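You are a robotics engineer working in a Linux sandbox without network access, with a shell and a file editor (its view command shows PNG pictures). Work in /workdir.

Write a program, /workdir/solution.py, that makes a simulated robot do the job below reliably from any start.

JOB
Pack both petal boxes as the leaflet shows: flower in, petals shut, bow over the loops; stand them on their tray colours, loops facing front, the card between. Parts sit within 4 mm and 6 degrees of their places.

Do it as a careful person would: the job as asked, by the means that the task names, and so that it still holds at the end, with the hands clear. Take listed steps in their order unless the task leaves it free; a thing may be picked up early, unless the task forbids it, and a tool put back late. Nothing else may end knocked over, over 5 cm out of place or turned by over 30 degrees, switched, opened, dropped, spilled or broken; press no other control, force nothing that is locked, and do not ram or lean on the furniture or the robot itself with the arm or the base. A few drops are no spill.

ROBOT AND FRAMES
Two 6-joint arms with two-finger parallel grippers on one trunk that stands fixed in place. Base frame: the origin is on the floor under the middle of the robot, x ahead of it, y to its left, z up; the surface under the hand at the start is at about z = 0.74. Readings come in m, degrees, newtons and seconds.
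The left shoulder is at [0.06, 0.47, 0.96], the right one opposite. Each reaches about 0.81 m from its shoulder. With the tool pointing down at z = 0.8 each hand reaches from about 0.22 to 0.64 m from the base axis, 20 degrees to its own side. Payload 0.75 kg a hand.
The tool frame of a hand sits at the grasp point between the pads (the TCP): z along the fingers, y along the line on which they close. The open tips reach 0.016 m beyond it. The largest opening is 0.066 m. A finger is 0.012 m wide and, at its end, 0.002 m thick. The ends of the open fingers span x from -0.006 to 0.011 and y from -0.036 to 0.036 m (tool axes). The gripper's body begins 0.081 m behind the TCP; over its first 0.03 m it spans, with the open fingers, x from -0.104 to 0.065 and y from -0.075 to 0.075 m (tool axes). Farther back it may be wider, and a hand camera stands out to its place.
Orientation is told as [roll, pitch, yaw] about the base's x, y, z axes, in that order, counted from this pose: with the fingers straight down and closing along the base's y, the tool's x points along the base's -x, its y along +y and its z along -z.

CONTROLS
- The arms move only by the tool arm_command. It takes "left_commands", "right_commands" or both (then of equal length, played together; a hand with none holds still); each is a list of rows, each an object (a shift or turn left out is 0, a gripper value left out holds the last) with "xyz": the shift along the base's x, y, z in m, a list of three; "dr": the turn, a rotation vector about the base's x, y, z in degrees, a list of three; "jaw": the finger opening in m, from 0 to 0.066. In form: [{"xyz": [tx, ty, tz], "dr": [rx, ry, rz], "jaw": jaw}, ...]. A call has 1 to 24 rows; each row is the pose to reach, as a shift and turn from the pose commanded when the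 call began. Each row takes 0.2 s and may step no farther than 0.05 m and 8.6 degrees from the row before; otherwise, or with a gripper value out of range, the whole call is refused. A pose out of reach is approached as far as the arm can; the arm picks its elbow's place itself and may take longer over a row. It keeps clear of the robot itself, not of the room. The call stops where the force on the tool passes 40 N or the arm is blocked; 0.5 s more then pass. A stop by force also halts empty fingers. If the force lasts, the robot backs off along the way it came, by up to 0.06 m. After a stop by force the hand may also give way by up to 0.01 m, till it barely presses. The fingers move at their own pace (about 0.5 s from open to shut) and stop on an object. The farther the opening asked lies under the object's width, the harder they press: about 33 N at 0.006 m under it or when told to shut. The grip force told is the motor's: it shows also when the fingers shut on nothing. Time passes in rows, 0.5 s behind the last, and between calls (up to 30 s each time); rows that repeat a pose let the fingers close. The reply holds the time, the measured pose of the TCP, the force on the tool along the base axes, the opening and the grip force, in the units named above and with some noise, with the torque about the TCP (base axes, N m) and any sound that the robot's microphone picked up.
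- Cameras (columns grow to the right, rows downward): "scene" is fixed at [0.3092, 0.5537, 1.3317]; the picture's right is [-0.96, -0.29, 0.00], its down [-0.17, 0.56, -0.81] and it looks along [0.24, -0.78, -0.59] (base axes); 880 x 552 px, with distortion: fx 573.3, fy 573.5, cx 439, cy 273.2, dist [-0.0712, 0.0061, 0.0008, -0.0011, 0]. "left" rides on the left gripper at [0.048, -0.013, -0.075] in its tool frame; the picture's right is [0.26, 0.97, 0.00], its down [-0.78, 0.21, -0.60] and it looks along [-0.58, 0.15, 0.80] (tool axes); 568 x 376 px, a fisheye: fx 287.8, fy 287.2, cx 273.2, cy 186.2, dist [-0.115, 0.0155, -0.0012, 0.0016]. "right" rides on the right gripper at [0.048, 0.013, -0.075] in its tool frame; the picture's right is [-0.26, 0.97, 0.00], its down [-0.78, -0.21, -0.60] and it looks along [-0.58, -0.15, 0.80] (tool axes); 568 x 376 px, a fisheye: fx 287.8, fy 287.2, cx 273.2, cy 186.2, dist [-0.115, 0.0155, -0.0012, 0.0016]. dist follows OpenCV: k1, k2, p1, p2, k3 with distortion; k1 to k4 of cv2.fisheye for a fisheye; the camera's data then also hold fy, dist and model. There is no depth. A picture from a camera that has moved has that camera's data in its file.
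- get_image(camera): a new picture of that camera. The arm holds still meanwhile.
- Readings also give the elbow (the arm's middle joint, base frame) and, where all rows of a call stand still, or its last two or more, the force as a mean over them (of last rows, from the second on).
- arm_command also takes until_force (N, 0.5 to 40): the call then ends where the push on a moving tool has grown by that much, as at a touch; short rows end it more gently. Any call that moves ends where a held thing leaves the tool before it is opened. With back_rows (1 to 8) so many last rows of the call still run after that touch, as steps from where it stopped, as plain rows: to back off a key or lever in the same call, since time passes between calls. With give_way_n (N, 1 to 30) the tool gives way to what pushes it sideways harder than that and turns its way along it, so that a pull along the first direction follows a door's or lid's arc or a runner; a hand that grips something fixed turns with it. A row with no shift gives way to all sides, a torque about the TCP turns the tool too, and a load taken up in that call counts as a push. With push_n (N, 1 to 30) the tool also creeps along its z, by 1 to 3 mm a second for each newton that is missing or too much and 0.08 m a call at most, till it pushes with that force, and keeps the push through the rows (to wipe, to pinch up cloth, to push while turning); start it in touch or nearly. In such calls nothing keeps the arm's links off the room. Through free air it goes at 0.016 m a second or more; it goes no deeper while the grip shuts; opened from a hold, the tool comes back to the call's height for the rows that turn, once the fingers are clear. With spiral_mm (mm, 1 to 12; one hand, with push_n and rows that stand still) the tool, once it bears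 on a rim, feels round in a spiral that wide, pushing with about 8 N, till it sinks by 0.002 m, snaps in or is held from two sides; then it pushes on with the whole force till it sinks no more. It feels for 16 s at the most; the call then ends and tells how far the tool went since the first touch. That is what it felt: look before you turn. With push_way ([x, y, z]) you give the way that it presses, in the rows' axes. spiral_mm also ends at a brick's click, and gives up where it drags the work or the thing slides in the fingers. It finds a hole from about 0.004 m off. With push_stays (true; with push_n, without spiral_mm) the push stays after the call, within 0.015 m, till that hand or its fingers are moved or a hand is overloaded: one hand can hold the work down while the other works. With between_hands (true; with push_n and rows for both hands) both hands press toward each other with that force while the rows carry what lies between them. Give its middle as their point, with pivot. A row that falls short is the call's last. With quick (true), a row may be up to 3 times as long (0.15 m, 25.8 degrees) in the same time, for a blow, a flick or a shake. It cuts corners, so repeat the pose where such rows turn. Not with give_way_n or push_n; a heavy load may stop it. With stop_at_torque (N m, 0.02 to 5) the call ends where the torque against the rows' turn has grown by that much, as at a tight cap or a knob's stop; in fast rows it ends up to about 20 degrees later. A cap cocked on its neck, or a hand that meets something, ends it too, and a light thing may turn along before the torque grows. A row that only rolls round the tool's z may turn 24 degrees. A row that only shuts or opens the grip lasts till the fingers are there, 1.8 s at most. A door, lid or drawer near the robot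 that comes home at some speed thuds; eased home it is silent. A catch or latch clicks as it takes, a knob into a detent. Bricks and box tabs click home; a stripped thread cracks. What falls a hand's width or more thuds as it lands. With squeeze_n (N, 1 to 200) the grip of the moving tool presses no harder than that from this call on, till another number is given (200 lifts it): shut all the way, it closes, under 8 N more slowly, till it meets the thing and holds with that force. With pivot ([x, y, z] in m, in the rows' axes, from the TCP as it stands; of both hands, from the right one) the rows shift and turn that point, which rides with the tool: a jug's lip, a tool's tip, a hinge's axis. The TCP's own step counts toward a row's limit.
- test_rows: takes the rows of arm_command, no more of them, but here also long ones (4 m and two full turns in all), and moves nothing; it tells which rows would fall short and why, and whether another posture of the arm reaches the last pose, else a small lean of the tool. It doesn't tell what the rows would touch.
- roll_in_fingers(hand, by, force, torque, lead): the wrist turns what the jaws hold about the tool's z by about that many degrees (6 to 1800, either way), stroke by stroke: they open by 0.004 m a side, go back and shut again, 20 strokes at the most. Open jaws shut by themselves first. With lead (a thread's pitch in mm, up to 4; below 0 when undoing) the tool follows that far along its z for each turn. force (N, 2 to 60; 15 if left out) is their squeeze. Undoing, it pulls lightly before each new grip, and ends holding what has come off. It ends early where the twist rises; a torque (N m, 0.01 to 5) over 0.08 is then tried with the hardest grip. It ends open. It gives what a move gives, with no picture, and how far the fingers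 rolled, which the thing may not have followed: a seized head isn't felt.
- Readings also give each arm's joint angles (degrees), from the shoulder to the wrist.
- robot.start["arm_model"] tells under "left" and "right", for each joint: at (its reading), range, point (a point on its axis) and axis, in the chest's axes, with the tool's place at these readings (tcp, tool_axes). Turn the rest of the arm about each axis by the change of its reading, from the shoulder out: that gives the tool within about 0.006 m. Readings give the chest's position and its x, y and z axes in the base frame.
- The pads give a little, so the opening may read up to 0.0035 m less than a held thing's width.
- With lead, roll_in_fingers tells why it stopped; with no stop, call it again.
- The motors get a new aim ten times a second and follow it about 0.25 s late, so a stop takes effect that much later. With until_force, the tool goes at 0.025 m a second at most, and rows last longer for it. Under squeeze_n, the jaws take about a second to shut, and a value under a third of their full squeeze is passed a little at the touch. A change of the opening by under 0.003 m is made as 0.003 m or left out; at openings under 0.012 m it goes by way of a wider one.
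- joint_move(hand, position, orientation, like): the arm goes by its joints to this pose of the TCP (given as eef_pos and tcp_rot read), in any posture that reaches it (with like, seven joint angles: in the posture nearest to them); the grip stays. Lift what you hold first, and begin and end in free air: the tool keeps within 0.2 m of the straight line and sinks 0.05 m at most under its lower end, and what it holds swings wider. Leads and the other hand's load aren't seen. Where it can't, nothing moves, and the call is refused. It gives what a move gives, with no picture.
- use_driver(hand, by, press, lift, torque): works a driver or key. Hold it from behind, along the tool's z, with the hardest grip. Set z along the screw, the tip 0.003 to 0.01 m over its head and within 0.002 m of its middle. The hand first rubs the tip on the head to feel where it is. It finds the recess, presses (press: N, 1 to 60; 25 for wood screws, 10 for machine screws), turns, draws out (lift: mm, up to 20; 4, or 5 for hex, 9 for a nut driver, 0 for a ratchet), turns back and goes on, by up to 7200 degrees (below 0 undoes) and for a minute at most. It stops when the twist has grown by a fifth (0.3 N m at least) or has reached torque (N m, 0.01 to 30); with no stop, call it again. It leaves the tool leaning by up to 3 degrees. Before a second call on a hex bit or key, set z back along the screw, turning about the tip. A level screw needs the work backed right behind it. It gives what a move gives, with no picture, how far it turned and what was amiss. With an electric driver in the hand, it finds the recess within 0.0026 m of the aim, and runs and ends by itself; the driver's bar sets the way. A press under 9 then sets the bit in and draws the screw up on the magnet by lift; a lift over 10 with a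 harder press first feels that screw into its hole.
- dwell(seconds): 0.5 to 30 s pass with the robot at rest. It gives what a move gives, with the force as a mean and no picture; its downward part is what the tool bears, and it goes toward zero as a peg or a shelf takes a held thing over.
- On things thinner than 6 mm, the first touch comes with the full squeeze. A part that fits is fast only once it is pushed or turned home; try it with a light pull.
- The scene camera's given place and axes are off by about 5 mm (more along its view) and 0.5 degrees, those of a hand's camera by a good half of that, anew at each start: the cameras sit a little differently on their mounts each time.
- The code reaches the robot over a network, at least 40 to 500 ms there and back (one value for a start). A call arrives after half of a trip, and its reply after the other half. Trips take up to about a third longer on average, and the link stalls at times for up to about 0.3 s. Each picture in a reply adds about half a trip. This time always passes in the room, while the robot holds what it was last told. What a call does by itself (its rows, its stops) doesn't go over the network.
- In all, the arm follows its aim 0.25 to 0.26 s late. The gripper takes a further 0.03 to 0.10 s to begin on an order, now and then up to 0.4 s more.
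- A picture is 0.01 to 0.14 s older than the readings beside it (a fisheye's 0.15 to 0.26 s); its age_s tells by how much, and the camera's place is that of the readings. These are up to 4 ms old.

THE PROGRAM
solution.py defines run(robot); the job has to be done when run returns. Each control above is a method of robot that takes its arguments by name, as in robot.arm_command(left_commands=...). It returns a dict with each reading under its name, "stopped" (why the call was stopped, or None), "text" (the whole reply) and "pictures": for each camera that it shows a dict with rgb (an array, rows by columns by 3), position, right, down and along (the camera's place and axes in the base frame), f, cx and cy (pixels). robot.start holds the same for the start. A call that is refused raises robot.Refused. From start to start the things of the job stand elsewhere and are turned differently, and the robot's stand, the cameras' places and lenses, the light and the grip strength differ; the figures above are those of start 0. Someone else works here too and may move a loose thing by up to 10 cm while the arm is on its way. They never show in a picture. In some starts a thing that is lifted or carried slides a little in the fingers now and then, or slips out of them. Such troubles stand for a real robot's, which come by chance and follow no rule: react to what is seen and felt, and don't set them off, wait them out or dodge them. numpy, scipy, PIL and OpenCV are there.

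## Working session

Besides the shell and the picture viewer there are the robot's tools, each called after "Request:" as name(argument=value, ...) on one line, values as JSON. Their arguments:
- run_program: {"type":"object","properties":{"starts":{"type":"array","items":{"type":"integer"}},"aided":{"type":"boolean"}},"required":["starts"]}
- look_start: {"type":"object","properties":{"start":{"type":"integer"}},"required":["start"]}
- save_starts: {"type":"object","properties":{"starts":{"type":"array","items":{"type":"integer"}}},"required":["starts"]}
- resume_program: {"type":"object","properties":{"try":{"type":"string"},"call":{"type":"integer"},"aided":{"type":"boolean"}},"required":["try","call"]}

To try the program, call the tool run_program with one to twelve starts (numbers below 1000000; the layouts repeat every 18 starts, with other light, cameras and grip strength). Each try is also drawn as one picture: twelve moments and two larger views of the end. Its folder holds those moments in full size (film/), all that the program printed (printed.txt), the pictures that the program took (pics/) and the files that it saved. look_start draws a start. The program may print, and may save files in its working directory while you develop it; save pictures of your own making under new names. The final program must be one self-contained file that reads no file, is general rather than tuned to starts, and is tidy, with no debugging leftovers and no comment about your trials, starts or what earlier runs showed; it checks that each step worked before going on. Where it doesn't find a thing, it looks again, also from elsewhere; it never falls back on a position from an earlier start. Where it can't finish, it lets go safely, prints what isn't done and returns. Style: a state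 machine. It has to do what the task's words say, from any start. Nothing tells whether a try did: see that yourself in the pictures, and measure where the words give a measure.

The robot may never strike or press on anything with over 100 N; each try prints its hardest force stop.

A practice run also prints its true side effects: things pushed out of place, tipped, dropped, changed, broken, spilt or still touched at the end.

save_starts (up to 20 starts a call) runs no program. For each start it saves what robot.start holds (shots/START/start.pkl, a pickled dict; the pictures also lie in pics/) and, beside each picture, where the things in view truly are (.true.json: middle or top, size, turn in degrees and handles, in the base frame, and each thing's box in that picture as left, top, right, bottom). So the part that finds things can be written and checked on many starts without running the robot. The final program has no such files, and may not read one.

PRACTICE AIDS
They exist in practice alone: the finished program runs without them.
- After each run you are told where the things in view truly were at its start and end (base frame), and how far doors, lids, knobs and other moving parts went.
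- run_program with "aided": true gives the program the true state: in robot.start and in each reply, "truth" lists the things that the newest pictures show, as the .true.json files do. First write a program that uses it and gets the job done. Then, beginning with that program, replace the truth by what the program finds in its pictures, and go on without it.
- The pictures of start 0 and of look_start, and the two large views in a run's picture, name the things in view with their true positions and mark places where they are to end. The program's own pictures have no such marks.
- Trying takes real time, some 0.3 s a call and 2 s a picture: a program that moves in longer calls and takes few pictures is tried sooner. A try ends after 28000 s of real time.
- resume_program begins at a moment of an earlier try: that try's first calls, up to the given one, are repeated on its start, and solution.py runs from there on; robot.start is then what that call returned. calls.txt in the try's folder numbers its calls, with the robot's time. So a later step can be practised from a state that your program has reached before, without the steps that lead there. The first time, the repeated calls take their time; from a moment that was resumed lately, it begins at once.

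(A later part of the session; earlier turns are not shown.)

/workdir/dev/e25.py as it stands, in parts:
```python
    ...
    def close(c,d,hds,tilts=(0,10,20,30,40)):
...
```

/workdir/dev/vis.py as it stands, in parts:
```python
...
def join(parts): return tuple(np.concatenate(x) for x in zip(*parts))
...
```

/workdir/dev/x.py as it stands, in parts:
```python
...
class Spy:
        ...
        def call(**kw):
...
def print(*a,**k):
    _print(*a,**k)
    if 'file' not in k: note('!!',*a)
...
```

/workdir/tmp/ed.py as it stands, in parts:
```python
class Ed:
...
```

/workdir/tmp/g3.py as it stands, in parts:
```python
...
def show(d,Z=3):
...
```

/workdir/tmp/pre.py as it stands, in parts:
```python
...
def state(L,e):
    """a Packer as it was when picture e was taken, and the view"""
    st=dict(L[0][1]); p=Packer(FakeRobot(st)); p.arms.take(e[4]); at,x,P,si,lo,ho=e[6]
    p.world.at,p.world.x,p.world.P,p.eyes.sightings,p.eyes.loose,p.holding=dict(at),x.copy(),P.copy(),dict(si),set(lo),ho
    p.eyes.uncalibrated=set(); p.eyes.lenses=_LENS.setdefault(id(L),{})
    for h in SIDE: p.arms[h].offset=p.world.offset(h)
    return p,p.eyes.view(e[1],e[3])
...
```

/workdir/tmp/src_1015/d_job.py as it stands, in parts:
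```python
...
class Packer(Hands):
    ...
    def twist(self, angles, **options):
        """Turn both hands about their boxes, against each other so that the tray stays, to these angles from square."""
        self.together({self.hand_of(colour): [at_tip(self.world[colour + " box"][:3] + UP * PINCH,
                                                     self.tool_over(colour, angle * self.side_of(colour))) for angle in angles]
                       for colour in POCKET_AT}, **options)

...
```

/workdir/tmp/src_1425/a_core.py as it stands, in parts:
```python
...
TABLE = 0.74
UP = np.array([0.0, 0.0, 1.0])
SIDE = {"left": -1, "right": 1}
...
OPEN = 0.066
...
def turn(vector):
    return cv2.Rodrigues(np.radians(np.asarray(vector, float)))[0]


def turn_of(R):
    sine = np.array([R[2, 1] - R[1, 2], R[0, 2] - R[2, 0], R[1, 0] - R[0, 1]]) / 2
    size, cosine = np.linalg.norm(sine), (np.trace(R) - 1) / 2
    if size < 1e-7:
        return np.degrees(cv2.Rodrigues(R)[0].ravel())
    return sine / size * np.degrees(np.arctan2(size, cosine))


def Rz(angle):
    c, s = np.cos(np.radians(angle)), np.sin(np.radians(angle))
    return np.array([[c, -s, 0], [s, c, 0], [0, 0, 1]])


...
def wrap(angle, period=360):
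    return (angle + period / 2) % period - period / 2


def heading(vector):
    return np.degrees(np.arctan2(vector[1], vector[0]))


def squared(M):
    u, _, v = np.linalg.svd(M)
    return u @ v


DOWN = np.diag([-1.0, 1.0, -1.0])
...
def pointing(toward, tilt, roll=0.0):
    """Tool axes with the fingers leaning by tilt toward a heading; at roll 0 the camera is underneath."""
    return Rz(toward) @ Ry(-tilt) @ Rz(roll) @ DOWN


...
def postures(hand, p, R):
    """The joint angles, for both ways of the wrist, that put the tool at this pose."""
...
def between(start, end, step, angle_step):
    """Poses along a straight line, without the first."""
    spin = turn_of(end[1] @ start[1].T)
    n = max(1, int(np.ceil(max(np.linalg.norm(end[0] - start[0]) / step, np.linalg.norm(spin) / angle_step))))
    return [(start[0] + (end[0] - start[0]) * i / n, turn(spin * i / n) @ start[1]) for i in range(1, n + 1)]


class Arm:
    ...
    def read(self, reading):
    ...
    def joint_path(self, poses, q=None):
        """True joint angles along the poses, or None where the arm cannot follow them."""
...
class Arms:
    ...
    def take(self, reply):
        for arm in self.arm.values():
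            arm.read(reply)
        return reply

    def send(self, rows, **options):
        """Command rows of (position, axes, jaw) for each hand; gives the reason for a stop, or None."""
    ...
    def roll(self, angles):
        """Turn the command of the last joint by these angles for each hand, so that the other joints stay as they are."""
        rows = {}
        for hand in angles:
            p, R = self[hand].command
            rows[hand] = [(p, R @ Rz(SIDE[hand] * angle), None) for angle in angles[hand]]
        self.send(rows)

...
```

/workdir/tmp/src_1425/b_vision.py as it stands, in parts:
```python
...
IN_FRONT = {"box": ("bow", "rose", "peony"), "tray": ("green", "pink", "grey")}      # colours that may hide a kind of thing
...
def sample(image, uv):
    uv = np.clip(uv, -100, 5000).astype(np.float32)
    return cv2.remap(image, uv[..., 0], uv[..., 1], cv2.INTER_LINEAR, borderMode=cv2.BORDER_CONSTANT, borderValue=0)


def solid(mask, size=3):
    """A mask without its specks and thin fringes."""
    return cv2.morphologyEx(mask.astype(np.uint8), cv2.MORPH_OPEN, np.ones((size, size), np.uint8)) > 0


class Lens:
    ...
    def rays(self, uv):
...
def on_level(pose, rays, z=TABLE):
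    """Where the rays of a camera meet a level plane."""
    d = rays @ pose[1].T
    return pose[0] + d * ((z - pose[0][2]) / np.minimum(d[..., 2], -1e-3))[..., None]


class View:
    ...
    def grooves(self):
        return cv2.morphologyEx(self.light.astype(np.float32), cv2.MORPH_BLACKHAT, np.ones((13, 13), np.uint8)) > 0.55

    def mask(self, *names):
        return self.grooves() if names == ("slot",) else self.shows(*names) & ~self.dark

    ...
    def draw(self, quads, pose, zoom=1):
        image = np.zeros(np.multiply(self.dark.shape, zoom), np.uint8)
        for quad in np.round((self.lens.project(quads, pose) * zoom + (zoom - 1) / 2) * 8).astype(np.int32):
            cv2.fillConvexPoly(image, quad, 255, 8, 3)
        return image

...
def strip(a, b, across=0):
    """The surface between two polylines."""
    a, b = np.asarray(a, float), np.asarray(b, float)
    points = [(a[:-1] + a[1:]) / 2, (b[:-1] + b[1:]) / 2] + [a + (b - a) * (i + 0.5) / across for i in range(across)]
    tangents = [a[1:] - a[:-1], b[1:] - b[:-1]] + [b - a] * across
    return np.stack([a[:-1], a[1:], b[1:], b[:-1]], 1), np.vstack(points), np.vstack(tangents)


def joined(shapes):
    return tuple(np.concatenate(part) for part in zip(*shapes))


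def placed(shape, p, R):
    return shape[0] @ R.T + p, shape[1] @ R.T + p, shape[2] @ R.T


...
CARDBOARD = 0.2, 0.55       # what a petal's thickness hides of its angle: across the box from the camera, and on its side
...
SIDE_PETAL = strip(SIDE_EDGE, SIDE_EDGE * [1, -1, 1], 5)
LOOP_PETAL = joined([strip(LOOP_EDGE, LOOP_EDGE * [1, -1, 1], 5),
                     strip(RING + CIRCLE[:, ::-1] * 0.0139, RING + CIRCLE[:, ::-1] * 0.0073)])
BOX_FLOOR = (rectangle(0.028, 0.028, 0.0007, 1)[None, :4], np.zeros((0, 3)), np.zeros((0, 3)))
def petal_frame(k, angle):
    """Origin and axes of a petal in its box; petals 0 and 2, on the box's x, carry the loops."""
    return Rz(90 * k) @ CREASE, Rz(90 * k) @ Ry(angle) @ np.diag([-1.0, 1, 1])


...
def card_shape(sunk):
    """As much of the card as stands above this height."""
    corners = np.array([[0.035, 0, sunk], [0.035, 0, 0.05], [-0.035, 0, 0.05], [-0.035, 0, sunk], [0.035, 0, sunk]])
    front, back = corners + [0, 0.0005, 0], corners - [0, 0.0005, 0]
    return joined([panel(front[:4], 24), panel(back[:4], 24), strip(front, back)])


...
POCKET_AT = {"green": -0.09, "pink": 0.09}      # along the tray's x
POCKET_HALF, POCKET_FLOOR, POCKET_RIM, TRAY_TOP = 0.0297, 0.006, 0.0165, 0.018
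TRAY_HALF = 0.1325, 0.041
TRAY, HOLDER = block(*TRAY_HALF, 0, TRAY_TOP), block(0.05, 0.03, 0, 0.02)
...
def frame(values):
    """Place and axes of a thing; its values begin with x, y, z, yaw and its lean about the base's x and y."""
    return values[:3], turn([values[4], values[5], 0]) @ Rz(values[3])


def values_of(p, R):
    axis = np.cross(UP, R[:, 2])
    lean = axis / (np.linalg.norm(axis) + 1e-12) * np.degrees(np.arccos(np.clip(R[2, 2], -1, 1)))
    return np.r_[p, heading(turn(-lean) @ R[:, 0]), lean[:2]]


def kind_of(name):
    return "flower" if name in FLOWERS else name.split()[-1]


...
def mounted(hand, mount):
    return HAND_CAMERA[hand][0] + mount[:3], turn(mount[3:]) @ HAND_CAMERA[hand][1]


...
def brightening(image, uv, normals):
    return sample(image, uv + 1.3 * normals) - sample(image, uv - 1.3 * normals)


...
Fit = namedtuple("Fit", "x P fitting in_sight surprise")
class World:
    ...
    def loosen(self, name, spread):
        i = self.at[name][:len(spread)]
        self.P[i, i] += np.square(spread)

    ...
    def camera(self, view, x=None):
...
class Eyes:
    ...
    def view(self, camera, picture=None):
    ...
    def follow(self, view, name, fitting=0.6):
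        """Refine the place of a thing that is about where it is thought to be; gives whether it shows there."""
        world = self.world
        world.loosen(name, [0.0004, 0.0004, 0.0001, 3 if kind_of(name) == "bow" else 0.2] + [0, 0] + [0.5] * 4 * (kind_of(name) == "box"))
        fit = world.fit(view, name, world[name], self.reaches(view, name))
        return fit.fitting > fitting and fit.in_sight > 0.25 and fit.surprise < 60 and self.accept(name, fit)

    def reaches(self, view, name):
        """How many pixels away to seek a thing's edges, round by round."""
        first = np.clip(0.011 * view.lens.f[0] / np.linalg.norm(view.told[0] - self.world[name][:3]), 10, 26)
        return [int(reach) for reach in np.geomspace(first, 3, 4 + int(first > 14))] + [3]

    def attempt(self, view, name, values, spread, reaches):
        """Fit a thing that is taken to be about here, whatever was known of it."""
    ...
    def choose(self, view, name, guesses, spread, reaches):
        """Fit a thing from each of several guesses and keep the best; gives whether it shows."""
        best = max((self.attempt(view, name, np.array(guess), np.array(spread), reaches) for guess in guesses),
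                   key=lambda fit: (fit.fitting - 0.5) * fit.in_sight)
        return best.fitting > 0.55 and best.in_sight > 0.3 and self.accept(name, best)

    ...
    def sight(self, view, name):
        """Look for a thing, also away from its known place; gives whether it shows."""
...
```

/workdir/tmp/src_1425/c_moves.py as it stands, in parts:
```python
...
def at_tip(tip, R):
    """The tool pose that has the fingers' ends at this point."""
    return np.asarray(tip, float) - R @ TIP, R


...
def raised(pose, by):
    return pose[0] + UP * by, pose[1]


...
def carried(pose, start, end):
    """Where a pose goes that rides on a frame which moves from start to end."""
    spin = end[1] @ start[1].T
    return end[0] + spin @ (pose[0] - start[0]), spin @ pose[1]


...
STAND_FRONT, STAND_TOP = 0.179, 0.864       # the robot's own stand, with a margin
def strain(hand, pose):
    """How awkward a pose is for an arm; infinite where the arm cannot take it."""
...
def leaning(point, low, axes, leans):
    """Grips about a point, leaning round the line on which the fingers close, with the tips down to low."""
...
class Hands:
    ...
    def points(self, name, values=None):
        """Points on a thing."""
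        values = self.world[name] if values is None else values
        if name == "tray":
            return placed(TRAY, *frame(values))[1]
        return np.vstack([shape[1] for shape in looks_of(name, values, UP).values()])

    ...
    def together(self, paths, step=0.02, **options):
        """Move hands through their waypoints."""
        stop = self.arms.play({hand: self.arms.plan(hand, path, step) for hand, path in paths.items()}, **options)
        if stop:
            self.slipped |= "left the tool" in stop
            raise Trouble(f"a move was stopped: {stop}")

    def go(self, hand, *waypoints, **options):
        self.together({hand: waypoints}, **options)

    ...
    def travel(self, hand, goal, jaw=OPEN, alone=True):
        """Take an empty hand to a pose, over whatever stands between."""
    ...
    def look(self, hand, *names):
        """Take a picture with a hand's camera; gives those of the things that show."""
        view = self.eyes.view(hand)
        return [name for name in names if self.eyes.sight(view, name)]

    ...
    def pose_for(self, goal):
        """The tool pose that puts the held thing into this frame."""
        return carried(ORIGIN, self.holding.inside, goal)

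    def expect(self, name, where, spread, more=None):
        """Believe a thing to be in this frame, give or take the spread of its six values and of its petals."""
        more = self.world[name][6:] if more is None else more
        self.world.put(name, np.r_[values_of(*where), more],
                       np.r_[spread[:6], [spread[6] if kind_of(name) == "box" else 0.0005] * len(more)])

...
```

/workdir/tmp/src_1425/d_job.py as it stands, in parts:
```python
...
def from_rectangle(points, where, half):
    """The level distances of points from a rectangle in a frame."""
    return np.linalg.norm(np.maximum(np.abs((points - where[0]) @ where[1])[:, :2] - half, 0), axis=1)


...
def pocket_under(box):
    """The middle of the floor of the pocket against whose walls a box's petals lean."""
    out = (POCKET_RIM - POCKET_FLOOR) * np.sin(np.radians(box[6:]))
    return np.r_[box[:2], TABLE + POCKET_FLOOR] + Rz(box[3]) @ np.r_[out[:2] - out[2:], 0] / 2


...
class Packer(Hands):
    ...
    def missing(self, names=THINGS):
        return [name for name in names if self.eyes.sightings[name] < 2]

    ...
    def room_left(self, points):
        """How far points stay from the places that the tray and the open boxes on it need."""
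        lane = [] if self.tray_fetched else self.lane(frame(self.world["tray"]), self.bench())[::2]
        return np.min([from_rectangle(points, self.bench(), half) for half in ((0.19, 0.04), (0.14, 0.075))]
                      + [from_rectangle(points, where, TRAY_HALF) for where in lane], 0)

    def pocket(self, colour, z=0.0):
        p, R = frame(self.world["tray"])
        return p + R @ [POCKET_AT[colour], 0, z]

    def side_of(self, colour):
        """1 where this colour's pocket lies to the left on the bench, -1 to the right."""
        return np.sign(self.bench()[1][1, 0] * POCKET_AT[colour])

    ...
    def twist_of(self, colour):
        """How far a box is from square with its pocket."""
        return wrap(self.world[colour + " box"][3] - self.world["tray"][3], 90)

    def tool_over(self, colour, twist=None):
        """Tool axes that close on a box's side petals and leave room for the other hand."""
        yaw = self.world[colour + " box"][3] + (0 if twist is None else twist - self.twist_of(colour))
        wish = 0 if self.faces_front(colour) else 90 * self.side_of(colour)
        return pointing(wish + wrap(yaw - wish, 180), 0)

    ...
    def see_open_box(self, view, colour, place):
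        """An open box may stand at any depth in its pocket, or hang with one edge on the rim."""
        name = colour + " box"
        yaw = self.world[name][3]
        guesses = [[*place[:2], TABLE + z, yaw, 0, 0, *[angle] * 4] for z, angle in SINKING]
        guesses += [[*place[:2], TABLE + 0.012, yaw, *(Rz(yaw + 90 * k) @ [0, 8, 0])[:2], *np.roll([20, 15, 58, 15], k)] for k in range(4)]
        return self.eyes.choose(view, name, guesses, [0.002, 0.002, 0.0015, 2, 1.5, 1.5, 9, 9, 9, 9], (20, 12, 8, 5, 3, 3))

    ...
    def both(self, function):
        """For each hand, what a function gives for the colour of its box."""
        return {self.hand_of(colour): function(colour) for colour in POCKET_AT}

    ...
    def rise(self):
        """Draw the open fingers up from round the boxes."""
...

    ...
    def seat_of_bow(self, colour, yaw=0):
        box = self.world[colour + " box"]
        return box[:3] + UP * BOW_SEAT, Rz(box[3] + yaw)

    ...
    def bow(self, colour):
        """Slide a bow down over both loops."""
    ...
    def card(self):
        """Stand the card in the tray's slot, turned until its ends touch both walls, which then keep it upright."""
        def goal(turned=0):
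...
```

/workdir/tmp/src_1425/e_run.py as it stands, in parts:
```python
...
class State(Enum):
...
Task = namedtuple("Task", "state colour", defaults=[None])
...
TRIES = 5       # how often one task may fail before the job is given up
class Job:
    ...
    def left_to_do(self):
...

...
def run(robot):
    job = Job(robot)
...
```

```bash
cd /workdir && cat > tmp/tidy1.py <<'EOF'
exec(open('/workdir/tmp/ed.py').read())
e=Ed('a_core.py')
e('''                call[hand + "_commands"] = [
                    {"xyz": (p - p0).tolist(), "dr": turn_of(R @ R0.T).tolist(), **({} if jaw is None else {"jaw": float(jaw)})}
                    for p, R, jaw in piece]
''','''                call[hand + "_commands"] = [{"xyz": (p - p0).tolist(), "dr": turn_of(R @ R0.T).tolist(),
                                             **({} if jaw is None else {"jaw": float(jaw)})} for p, R, jaw in piece]
''')
e('"""Turn the command of the last joint by these angles for each hand, so that the other joints stay as they are."""',
  '"""Turn the command of each hand\'s last joint by these angles; the other joints stay as they are."""')
e('''        self.send({hand: [(self[hand].command[0] + shift, self[hand].command[1], None)] for hand, shift in shifts.items()})
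''','''        self.send({hand: [(self[hand].command[0] + shift, self[hand].command[1], None)]
                   for hand, shift in shifts.items()})
''')
e('''            off = {hand: goal for hand, goal in goals.items() if np.linalg.norm(self[hand].pose[0] - goal[0]) > within + lenience}
''','''            off = {hand: goal for hand, goal in goals.items()
                   if np.linalg.norm(self[hand].pose[0] - goal[0]) > within + lenience}
''')
e('''        self.take(self.robot.arm_command(**{hand + "_commands": [{"jaw": float(width)}] * rows for hand in hands}, **options))
''','''        call = {hand + "_commands": [{"jaw": float(width)}] * rows for hand in hands}
        self.take(self.robot.arm_command(**call, **options))
''')

e=Ed('b_vision.py')
e('''HUES = {"wood": (0, 0), "green": (-0.36, 0.17), "pink": (0.01, 0.39), "green felt": (-0.65, 0), "pink felt": (0.5, 0.57),
        "peony": (0, 0.77), "rose": (-0.12, -0.3), "bow": (-1.0, -0.28), "grey": (-0.18, 0.3), "brass": (0.14, -0.36)}
''','''HUES = {"wood": (0, 0), "green": (-0.36, 0.17), "pink": (0.01, 0.39), "green felt": (-0.65, 0),
        "pink felt": (0.5, 0.57), "peony": (0, 0.77), "rose": (-0.12, -0.3), "bow": (-1.0, -0.28),
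        "grey": (-0.18, 0.3), "brass": (0.14, -0.36)}
''')
e('''"grey")}      # colours that may hide a kind of thing''','''"grey")}      # colours that may hide a thing''')
e('''        self.told = np.array(picture["position"]), squared(np.transpose([picture[k] for k in ("right", "down", "along")]))
''','''        axes = np.transpose([picture[key] for key in ("right", "down", "along")])
        self.told = np.array(picture["position"]), squared(axes)
''')
e('''        filled = sample(self.draw(quads, pose, 2), (uv[:, None] + n[:, None] * np.array([-2.2, -0.9, 0.9, 2.2])[:, None]) * 2 + 0.5) > 128
''','''        beside = uv[:, None] + n[:, None] * np.array([-2.2, -0.9, 0.9, 2.2])[:, None]
        filled = sample(self.draw(quads, pose, 2), beside * 2 + 0.5) > 128
''')
e('''CARDBOARD = 0.2, 0.55       # what a petal's thickness hides of its angle: across the box from the camera, and on its side
''','''CARDBOARD = 0.2, 0.55       # what a petal's thickness hides of its angle, on the far side of a box and on the near one
''')
e('''    return joined([placed(SIDE_PETAL if k % 2 else LOOP_PETAL, *petal_frame(k, angles[k])) for k in range(4)] + [BOX_FLOOR])
''','''    petals = [placed(SIDE_PETAL if k % 2 else LOOP_PETAL, *petal_frame(k, angles[k])) for k in range(4)]
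    return joined(petals + [BOX_FLOOR])
''')
e('''FINGER = np.array([[8.79, 0, 15.9], [-1.34, 0, 15.88], [-22.31, 5.33, -48], [9.07, 1.86, 14.13], [20.41, 23.05, -39.5]]) / 1000
''','''FINGER = np.array([[8.79, 0, 15.9], [-1.34, 0, 15.88], [-22.31, 5.33, -48],
                   [9.07, 1.86, 14.13], [20.41, 23.05, -39.5]]) / 1000
''')
e('''        fall = -brightening(bright, line, n) * ((brightening(light, line, n) < -0.3) & (sample(petal, line - 4 * n) > 0.5)
                                                & (sample(covered, line) == 0))
''','''        usable = (brightening(light, line, n) < -0.3) & (sample(petal, line - 4 * n) > 0.5)
        fall = -brightening(bright, line, n) * (usable & (sample(covered, line) == 0))
''')
e('''        peaks = [i for i in range(1, len(rise)) if rise[i] == rise[max(0, i - 10):i + 11].max() > max(0.07, 0.4 * rise.max())]
''','''        least = max(0.07, 0.4 * rise.max())
        peaks = [i for i in range(1, len(rise)) if rise[i] == rise[max(0, i - 10):i + 11].max() > least]
''')
e('''        box[6 + k] = angles[i] + (weight @ off) / (weight @ lever) + CARDBOARD[int((pose[0] - p) @ R[:, 1] * (2 - k) > 0)]
''','''        near_side = (pose[0] - p) @ R[:, 1] * (2 - k) > 0
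        box[6 + k] = angles[i] + (weight @ off) / (weight @ lever) + CARDBOARD[int(near_side)]
''')
e('''    found = [(on_level(pose, view.lens.rays(middle), z), area) for middle, area in zip(middles[1:], stats[1:, 4]) if area > 12]
''','''    found = [(on_level(pose, view.lens.rays(middle), z), area)
             for middle, area in zip(middles[1:], stats[1:, 4]) if area > 12]
''')
e('''    _, best, _, at = cv2.minMaxLoc(cv2.matchTemplate(window, inside / inside.sum() - around / around.sum(), cv2.TM_CCORR))
''','''    template = inside / inside.sum() - around / around.sum()
    _, best, _, at = cv2.minMaxLoc(cv2.matchTemplate(window, template, cv2.TM_CCORR))
''')
e('''    holder = view.draw(placed(HOLDER, np.r_[p[:2], TABLE], R)[0][-1:], pose) > view.draw(placed(card_shape(card[6]), p, R)[0], pose)
''','''    top = placed(HOLDER, np.r_[p[:2], TABLE], R)[0][-1:]
    holder = view.draw(top, pose) > view.draw(placed(card_shape(card[6]), p, R)[0], pose)
''')
e('''        hidden = (view.dark & ~view.grooves() if kind == "tray" else view.dark) | solid(view.mask(*IN_FRONT.get(kind, ())), 4)
        lowest = start[2] + 0.014 if kind == "box" and start[6:].mean() < 40 else -np.inf      # its foot is hidden or in shade
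''','''        dark = view.dark & ~view.grooves() if kind == "tray" else view.dark
        hidden = dark | solid(view.mask(*IN_FRONT.get(kind, ())), 4)
        foot_in_shade = kind == "box" and start[6:].mean() < 40
        lowest = start[2] + 0.014 if foot_in_shade else -np.inf
''')
e('''        close = np.abs(r) < (max(2.5, 0.0015 / pixel, 2 * rough) if kind in ("flower", "bow", "card") else max(1.5, 0.0007 / pixel))
        return Fit(self.x + gain @ change, (P + P.T) / 2, close.sum() / max(sum(pair[3] for pair in pairs.values()), 12),
                   max(shares.values()), float(change @ prior @ change))
''','''        close = max(1.5, 0.0007 / pixel) if kind in ("box", "tray") else max(2.5, 0.0015 / pixel, 2 * rough)
        fitting = (np.abs(r) < close).sum() / max(sum(pair[3] for pair in pairs.values()), 12)
        return Fit(self.x + gain @ change, (P + P.T) / 2, fitting, max(shares.values()), float(change @ prior @ change))
''')
e('''            np.r_[0.03, 0.03, height, 0.1 if kind == "flower" else 10, lean, lean, [petals if kind == "box" else 0.0003] * len(more)])
''','''            np.r_[0.03, 0.03, height, 0.1 if kind == "flower" else 10, lean, lean,
                  [petals if kind == "box" else 0.0003] * len(more)])
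''')
e('''        world = self.world
        world.loosen(name, [0.0004, 0.0004, 0.0001, 3 if kind_of(name) == "bow" else 0.2] + [0, 0] + [0.5] * 4 * (kind_of(name) == "box"))
''','''        world, kind = self.world, kind_of(name)
        world.loosen(name, [0.0004, 0.0004, 0.0001, 3 if kind == "bow" else 0.2, 0, 0] + [0.5] * 4 * (kind == "box"))
''')
e('''                fit = self.attempt(view, name, start, spread, (5, 4, 3, 3) if loose and name not in self.fallen else self.reaches(view, name))
''','''                reaches = (5, 4, 3, 3) if loose and name not in self.fallen else self.reaches(view, name)
                fit = self.attempt(view, name, start, spread, reaches)
''')

e=Ed('c_moves.py')
e('''HAND_CORNERS = np.array([[x, y * side, z] for x, y, z in ((0.03, 0.075, -0.065), (-0.03, 0.075, -0.065), (0.03, 0.075, -0.11),
                                                          (-0.03, 0.075, -0.11), (0.068, 0.03, -0.07), (0.068, 0.03, -0.11),
                                                          (-0.112, 0.021, -0.1)) for side in (-1, 1)])
''','''HAND_CORNERS = np.array([[x, y * side, z] for x, y, z in (
    (0.03, 0.075, -0.065), (-0.03, 0.075, -0.065), (0.03, 0.075, -0.11), (-0.03, 0.075, -0.11),
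    (0.068, 0.03, -0.07), (0.068, 0.03, -0.11), (-0.112, 0.021, -0.1)) for side in (-1, 1)])
''')
e('''        for across, extra in ((0, 0), (90, 8)):
            for cost, pose in leaning(p + UP * 0.006, p[2] + 0.003, R @ Rz(across) @ DOWN, (0, 12, -12, 24, -24, 36, -36)):
''','''        for yaw, extra in ((0, 0), (90, 8)):
            axes = R @ Rz(yaw) @ DOWN
            for cost, pose in leaning(p + UP * 0.006, p[2] + 0.003, axes, (0, 12, -12, 24, -24, 36, -36)):
''')
e('''            for cost, pose in leaning(p + UP * 0.044, p[2] + 0.034, R @ turn([tilt, 0, 0]) @ DOWN, (0, 10, -10, 20, -20, 30, -30)):
''','''            axes = R @ turn([tilt, 0, 0]) @ DOWN
            for cost, pose in leaning(p + UP * 0.044, p[2] + 0.034, axes, (0, 10, -10, 20, -20, 30, -30)):
''')
e('''LEAFLET = np.array([[0.63 + 0.55 * z, y, TABLE + z] for z in np.arange(0.02, 0.27, 0.03) for y in np.arange(-0.24, 0.3, 0.03)])
OTHER_WORK = np.array([[x, y, TABLE + z] for x in np.arange(0.22, 0.5, 0.02) for y, z in ((0.47, 0.03), (0.5, 0.06), (0.54, 0.06))])
''','''LEAFLET = np.array([[0.63 + 0.55 * z, y, TABLE + z]
                    for z in np.arange(0.02, 0.27, 0.03) for y in np.arange(-0.24, 0.3, 0.03)])
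OTHER_WORK = np.array([[x, y, TABLE + z]
                       for x in np.arange(0.22, 0.5, 0.02) for y, z in ((0.47, 0.03), (0.5, 0.06), (0.54, 0.06))])
''')
e('''                poses = [at_tip(np.r_[(a + (b - a) * t)[:2], np.interp(t, [0, 0.2], [low, level])], turn(rest * t) @ Rz(way * t) @ start[1])
                         for t in np.linspace(0, 1, count + 1)]
                if all(strain(hand, pose) < np.inf for pose in poses) and self.arms[hand].joint_path(poses, postures(hand, *poses[0])[0]):
''','''                poses = [at_tip(np.r_[(a + (b - a) * t)[:2], np.interp(t, [0, 0.2], [low, level])],
                                turn(rest * t) @ Rz(way * t) @ start[1]) for t in np.linspace(0, 1, count + 1)]
                if (all(strain(hand, pose) < np.inf for pose in poses)
                        and self.arms[hand].joint_path(poses, postures(hand, *poses[0])[0])):
''')
e('''        self.holding = self.holding._replace(inside=carried(frame(fit.x[self.world.at[name]]), self.world.camera(view, fit.x),
                                                            mounted(hand, self.world[hand + " mount"])))
''','''        inside = carried(frame(fit.x[self.world.at[name]]), self.world.camera(view, fit.x),
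                         mounted(hand, self.world[hand + " mount"]))
        self.holding = self.holding._replace(inside=inside)
''')

e=Ed('d_job.py')
e.between('FLOWER_OF = ','\n\n\ndef from_rectangle','''FLOWER_OF = {"green": "rose", "pink": "peony"}
BENCH = np.array([0.33, 0.0, TABLE])        # here both hands can point straight down into the tray

# The fingers' heights over a box's floor (to look, to pinch it, to take its loops), and that of its bow.
ABOVE, PINCH, LOOPS = 0.105, 0.022, 0.075
BOW_SEAT = 0.058

# An open box on its pocket.
RESTING = 0.016                             # the height of its floor as it rests on the rim
ROCKING = [0.001, 0.001, 0.0005, 1, 0.5, 0.5, 4, 4, 4, 4]       # how much it may have shifted there since it was seen
SINKING = (0.006, 12), (0.009, 20), (0.012, 36), (0.015, 55), (RESTING, 70)     # floor heights, with the petals' angles

# A shut box in its pocket.
WEDGED = 4.0                                # its twist when the pocket's walls hold it shut
OVERTWIST = 6.0                             # how much farther the soft wrist is sent to get it there
PLAY = 9.7                                  # what both its side petals then gape together
NEARLY_SHUT, SHUT = 7.0, 5.6                # the most that one of them may gape during the work, and at its end
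TURNING_DRIFT = np.array([-0.0013, 0, 0])   # how far it strays as the wrist turns it to face front''')
e('''        if self.surveys and self.missing(["card"]):      # what only one picture showed may be something else that is grey
''','''        if self.surveys and self.missing(["card"]):      # what showed in only one picture may be something else
''')
e('''        for hand, side in SIDE.items():
            for x, y, yaw, tilt in ((0.26, 0.12, 15, 0), (0.38, 0.15, 60, 15), (0.5, 0.28, -15, 0), (0.52, 0.36, 105, 0)):
                if self.missing() or not self.surveys:
                    self.travel(hand, at_tip([x, -y * side, TABLE + 0.26 - lower], pointing((yaw - aside) * side, tilt)))
''','''        for hand, side in SIDE.items():
            for x, y, yaw, tilt in LOOKOUTS:
                if self.missing() or not self.surveys:
                    axes = pointing((yaw - aside) * side, tilt)
                    self.travel(hand, at_tip([x, -y * side, TABLE + 0.26 - lower], axes))
''')
e('''straight down into the tray
''','''straight down into the tray

# From where a hand looks over its half of the table, as (ahead, aside, heading, tilt).
LOOKOUTS = (0.26, 0.12, 15, 0), (0.38, 0.15, 60, 15), (0.5, 0.28, -15, 0), (0.52, 0.36, 105, 0)
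''')
e('''        middles = np.array([[x, y, TABLE] for x in np.arange(0.25, 0.56, 0.025) for y in np.arange(-0.425, 0.43, 0.025)])
''','''        middles = np.array([[x, y, TABLE]
                            for x in np.arange(0.25, 0.56, 0.025) for y in np.arange(-0.425, 0.43, 0.025)])
''')
e('''            free = (apart > 0.018) & (np.abs(outlines[..., 1]).max(1) < 0.465) & (outlines[..., 0].min(1) > STAND_FRONT + 0.008)
''','''            free = ((apart > 0.018) & (np.abs(outlines[..., 1]).max(1) < 0.465)
                    & (outlines[..., 0].min(1) > STAND_FRONT + 0.008))
''')
e('''                and from_rectangle(self.world[name][None, :3], tray, TRAY_HALF)[0] > 0 and self.room_left(self.points(name)).min() < 0.012]
''','''                and from_rectangle(self.world[name][None, :3], tray, TRAY_HALF)[0] > 0
                and self.room_left(self.points(name)).min() < 0.012]
''')
e('''        self.expect(bow, self.seat_of_bow(colour), [0.004, 0.004, 0.006, 12, 3, 3] if colour in self.unseated else [0.003, 0.003, 0.0005, 2, 3, 3])
''','''        spread = [0.004, 0.004, 0.006, 12, 3, 3] if colour in self.unseated else [0.003, 0.003, 0.0005, 2, 3, 3]
        self.expect(bow, self.seat_of_bow(colour), spread)
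''')
e('''        floor, yaw = self.world[bow][:3] - UP * BOW_SEAT, self.world[name][3] + wrap(self.world[bow][3] - self.world[name][3], 180)
''','''        floor = self.world[bow][:3] - UP * BOW_SEAT
        yaw = self.world[name][3] + wrap(self.world[bow][3] - self.world[name][3], 180)
''')
e('''        guesses += [[*place[:2], TABLE + 0.012, yaw, *(Rz(yaw + 90 * k) @ [0, 8, 0])[:2], *np.roll([20, 15, 58, 15], k)] for k in range(4)]
        return self.eyes.choose(view, name, guesses, [0.002, 0.002, 0.0015, 2, 1.5, 1.5, 9, 9, 9, 9], (20, 12, 8, 5, 3, 3))
''','''        guesses += [[*place[:2], TABLE + 0.012, yaw, *(Rz(yaw + 90 * k) @ [0, 8, 0])[:2], *np.roll([20, 15, 58, 15], k)]
                    for k in range(4)]
        spread = [0.002, 0.002, 0.0015, 2, 1.5, 1.5, 9, 9, 9, 9]
        return self.eyes.choose(view, name, guesses, spread, (20, 12, 8, 5, 3, 3))
''')
e('''            seen = self.eyes.follow(view, name, 0.8) or self.see_open_box(view, colour, self.world[name]) or self.eyes.sight(view, name)
''','''            seen = (self.eyes.follow(view, name, 0.8) or self.see_open_box(view, colour, self.world[name])
                    or self.eyes.sight(view, name))
''')
e('"""Press lightly on a flower, with shut fingers, so that it goes from one place to another; then rise and look."""',
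  '"""Press a flower lightly from one place to another, with shut fingers; then rise and look."""')
e('''        return [at_tip(middle + wider * sweep * side + UP * z, axes) for side, z, axes in (
            (1, 0.09, leant), (1, 0.078, leant), (1, 0.066, leant), (1, 0.066, leant), (1, 0.055, leant), (1, 0.055, leant),
            (-1, 0.055, leant), (-1, 0.055, leant), (-1, 0.047, R))] + [
            (*at_tip(pocket_under(box) + UP * z, R), np.clip(2 * np.interp(z, heights, radii) + 0.003, narrowest, OPEN))
            for z in np.arange(0.044, PINCH, -0.004)]
''','''        beside = [at_tip(middle + wider * sweep + UP * z, leant) for z in (0.09, 0.078, 0.066, 0.066, 0.055, 0.055)]
        inward = [at_tip(middle - wider * sweep + UP * z, axes) for z, axes in [(0.055, leant)] * 2 + [(0.047, R)]]
        return beside + inward + [
            (*at_tip(pocket_under(box) + UP * z, R), np.clip(2 * np.interp(z, heights, radii) + 0.003, narrowest, OPEN))
            for z in np.arange(0.044, PINCH, -0.004)]
''')
e('''        goals = self.both(lambda colour: at_tip(self.world[colour + " box"][:3] + UP * PINCH,
                                                self.tool_over(colour, WEDGED * self.side_of(colour) if self.wedged else None)))
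''','''        def centred(colour):
            axes = self.tool_over(colour, WEDGED * self.side_of(colour) if self.wedged else None)
            return at_tip(self.world[colour + " box"][:3] + UP * PINCH, axes)
        goals = self.both(centred)
''')
e('''        twists = self.both(lambda colour: OVERTWIST + (0 if self.wedged else WEDGED - self.twist_of(colour) * self.side_of(colour)))
''','''        def twist(colour):
            return OVERTWIST + (0 if self.wedged else WEDGED - self.twist_of(colour) * self.side_of(colour))
        twists = self.both(twist)
''')
e('''            self.expect(colour + " box", (box[:3], Rz(box[3] + WEDGED * self.side_of(colour) - self.twist_of(colour))), [0.001] * 3 + [1] * 4)
''','''            yaw = box[3] + WEDGED * self.side_of(colour) - self.twist_of(colour)
            self.expect(colour + " box", (box[:3], Rz(yaw)), [0.001] * 3 + [1] * 4)
''')
e('"""Measure the side petals\' angles of a box that stands between its hand\'s fingers; None where they don\'t show."""',
  '"""The side petals\' angles of a box that stands between its hand\'s fingers, or None where they don\'t show."""')
e('''        self.expect(name, (np.r_[box[:2], TABLE + POCKET_FLOOR], Rz(box[3])), [0.001, 0.001, 0.0003, 1, 0.2, 0.2, 1], box[6:])
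''','''        where = np.r_[box[:2], TABLE + POCKET_FLOOR], Rz(box[3])
        self.expect(name, where, [0.001, 0.001, 0.0003, 1, 0.2, 0.2, 1], box[6:])
''')
e('''        self.expect("tray", (np.r_[(green + pink)[:2] / 2, TABLE], Rz(heading(pink - green))), [0.002, 0.002, 0.0003, 1, 0.2, 0.2])
''','''        where = np.r_[(green + pink)[:2] / 2, TABLE], Rz(heading(pink - green))
        self.expect("tray", where, [0.002, 0.002, 0.0003, 1, 0.2, 0.2])
''')
e('''        self.together({hand: [raised(self.arms[hand].pose, z) for z in np.linspace(0, ABOVE - PINCH, 7)] for hand in SIDE}, squeeze_n=200)
''','''        heights = np.linspace(0, ABOVE - PINCH, 7)
        self.together({hand: [raised(self.arms[hand].pose, z) for z in heights] for hand in SIDE}, squeeze_n=200)
''')
e('''        if name not in self.look(hand, box, name) or np.linalg.norm(self.world[name][:3] - self.seat_of_bow(colour)[0]) > 0.005:
''','''        if (name not in self.look(hand, box, name)
                or np.linalg.norm(self.world[name][:3] - self.seat_of_bow(colour)[0]) > 0.005):
''')
e('''        self.go(hand, *[self.pose_for((floor + UP * z, axes)) for z, axes in ((0, Rz(yaw)), *[(0.021, Rz(yaw))] * 2, (0.021, turned))],
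                step=0.007)
''','''        way_out = (0, Rz(yaw)), (0.021, Rz(yaw)), (0.021, Rz(yaw)), (0.021, turned)
        self.go(hand, *[self.pose_for((floor + UP * z, axes)) for z, axes in way_out], step=0.007)
''')
e('''        guesses = [[*values_of(middle + UP * POCKET_RIM - leant[:, 2] * (POCKET_RIM - POCKET_FLOOR), leant), TRAY_TOP - POCKET_FLOOR]
                   for leant in (axes @ turn([lean, 0, 0]) for lean in (-8, -4, 0, 4, 8))]
        if not self.eyes.choose(self.eyes.view(hand), "card", guesses, [0.002, 0.002, 0.0005, 1.5, 3, 3, 0.0005], (12, 8, 5, 3, 3)):
''','''        mouth, depth = middle + UP * POCKET_RIM, POCKET_RIM - POCKET_FLOOR
        guesses = [[*values_of(mouth - leant[:, 2] * depth, leant), TRAY_TOP - POCKET_FLOOR]
                   for leant in (axes @ turn([lean, 0, 0]) for lean in (-8, -4, 0, 4, 8))]
        spread = [0.002, 0.002, 0.0005, 1.5, 3, 3, 0.0005]
        if not self.eyes.choose(self.eyes.view(hand), "card", guesses, spread, (12, 8, 5, 3, 3)):
''')
e('''            self.expect(name, (self.taken_from[0] + UP * 0.006, Rz(self.world[name][3])), [0.004, 0.004, 0.006, 12, 1, 1, 6], [0, 15, 0, 15])
''','''            where = self.taken_from[0] + UP * 0.006, Rz(self.world[name][3])
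            self.expect(name, where, [0.004, 0.004, 0.006, 12, 1, 1, 6], [0, 15, 0, 15])
''')

e=Ed('e_run.py')
e.between('PLAN = [','TRIES =','''PLAN = [Task(State.WAKE), Task(State.SURVEY), Task(State.CLEAR), Task(State.FETCH_TRAY),
        *[Task(state, colour) for colour in POCKET_AT for state in (State.SET_OUT, State.FLOWER, State.SINK)],
        Task(State.SHUT), *[Task(State.BOW, colour) for colour in POCKET_AT], Task(State.SEAT), Task(State.STAND),
        Task(State.CARD), Task(State.UPRIGHT), Task(State.TIGHTEN), Task(State.CHECK)]
''')
e('''            State.STAND: packer.stand, State.CARD: packer.card, State.UPRIGHT: packer.upright, State.TIGHTEN: packer.tighten,
            State.CHECK: self.check, State.RECOVER: self.recover, State.FINISH: packer.let_all_go}
''','''            State.STAND: packer.stand, State.CARD: packer.card, State.UPRIGHT: packer.upright,
            State.TIGHTEN: packer.tighten, State.CHECK: self.check, State.RECOVER: self.recover,
            State.FINISH: packer.let_all_go}
''')
e.between('    def step(self):','\n\ndef run(robot)','''    def following(self, task, worked):
        """The task that comes after one which has worked or failed."""
        may_retry = not worked and self.failures[task] < TRIES
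        if task.state is State.FINISH:
            return task if may_retry else Task(State.END)
        if may_retry:
            return Task(State.RECOVER)
        return self.left_to_do()[0] if worked and self.left_to_do() else Task(State.FINISH)

    def step(self):
        task = self.task
        try:
            self.actions[task.state](*filter(None, [task.colour]))
        except self.amiss as trouble:
            print(f"{task.state.name}: {trouble}")
            self.failures[task] += 1
            self.task = self.following(task, worked=False)
        else:
            self.done.add(task)
            self.task = self.following(task, worked=True)
''')
e('''        self.amiss = (Trouble, robot.Refused)
''','''        self.amiss = (Trouble, robot.Refused, np.linalg.LinAlgError)
''')
e('''    print("Not done: " + "; ".join(undone) if undone else "Both boxes are packed and on the tray, the card between them.")''',
'''    if undone:
        print("Not done: " + "; ".join(undone))
    else:
        print("Both boxes are packed and on the tray, the card between them.")''')
EOF
python3 tmp/tidy1.py && awk 'length>120 {print FILENAME":"FNR": "length}' src/*.py; ./mk.sh && head -12 solution.py && grep -n -B4 "^# ------" solution.py | grep -c "" ; python3 - <<'E'
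import re
s=open('/workdir/solution.py').read()
for m in re.finditer(r'\n+# -{40}',s): print(m.group().count('\n'), s[m.end():m.end()+70].split('\n')[0].strip('- '))
E
cat dev/x.py | sed -n 1,200p | grep -n "def drive" -A45
```

```text
from collections import Counter, namedtuple
from enum import Enum

import cv2
import numpy as np
from scipy.interpolate import CubicSpline, PchipInterpolator
from scipy.spatial import cKDTree

# Lengths are in m and angles in degrees unless a name or a comment says otherwise.
TABLE = 0.74
UP = np.array([0.0, 0.0, 1.0])
SIDE = {"left": -1, "right": 1}
71
3 geometry
3 the arms
3 pictures
3 shapes: (quads, edge points, their tangents)
3 the fingers, seen by their own camera
3 the gaps between petals, seen from close by
3 finding things in a picture
3 what is known of the arms and the things
3 where a hand can be
3 how things are gripped
3 the job
3 the state machine
87:def drive(p,until=None,most=5):
88-    j=JOB[0]
89-    while j.task.state is not State.END and j.task!=until and sum(j.failures.values())<most:
90-        t=j.task; j.step(); dump(p,'%s %s -> %s'%(t.state.name,t.colour or '',j.task.state.name))
91-    p.eyes.view('scene'); note('END',verdict())
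92-def run(robot):
93-    JOB[0]=Job(Spy(robot)); p=JOB[0].packer; watch(p)
94-    try: main(p)
95-    except Exception: note(traceback.format_exc()); _print(traceback.format_exc()[-400:])
96-    finally: pickle.dump(LOG,open('log.pkl','wb')); pickle.dump(MISS,open('miss.pkl','wb'))
97-def peek(p,tag,cam='scene'):
98-    if cam: p.eyes.view(cam)
99-    t=TRUTH['wooden favour tray']
100-    note(tag,'t %.0f'%p.robot.last['time_s'],'tray',t['centre'][:2],t['yaw'],*[(c[0],TRUTH[c+' favour box']['yaw'],petals(c)) for c in ('green','pink')])
101-def petals_as(col,yaw):
102-    x=TRUTH[col+' favour box']; out=[None]*4
103-    for n in ('left','right','front loop','back loop'):
104-        t=TRUTH.get(f'{col} box {n} petal')
105-        if t: out[int(round((heading(np.subtract(t['pivot'],x['centre']))-yaw)/90))%4]=t['now']
106-    return out
107-_sp=Packer.side_petals
108-def _sp2(p,colour):
109-    r=_sp(p,colour); v=p.world[colour+' box']; h=p.hand_of(colour)
110-    if TRUTH:
111-        t=TRUTH['wooden favour tray']; b=TRUTH[colour+' favour box']
112-        note('  G c%d t%.0f'%(p.robot.n,p.robot.last['time_s']),colour[0],r if r is None else np.round(r,1),'true',petals_as(colour,v[3]),'yaw',b['yaw'],'%.1f'%v[3],'tray',t['centre'][:2],t['yaw'],'hand',np.round(p.arms[h].pose[0]*1e3,1),'card',TRUTH.get('greeting card',{}).get('tilt'),'fl',np.round(np.subtract(TRUTH[TN[FLOWER_OF[colour]]]['centre'],b['centre'])[:2]*1e3))
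113-    else: note('  G c%d'%p.robot.n,colour[0],r if r is None else np.round(r,1))
114-    return r
115-Packer.side_petals=_sp2
```

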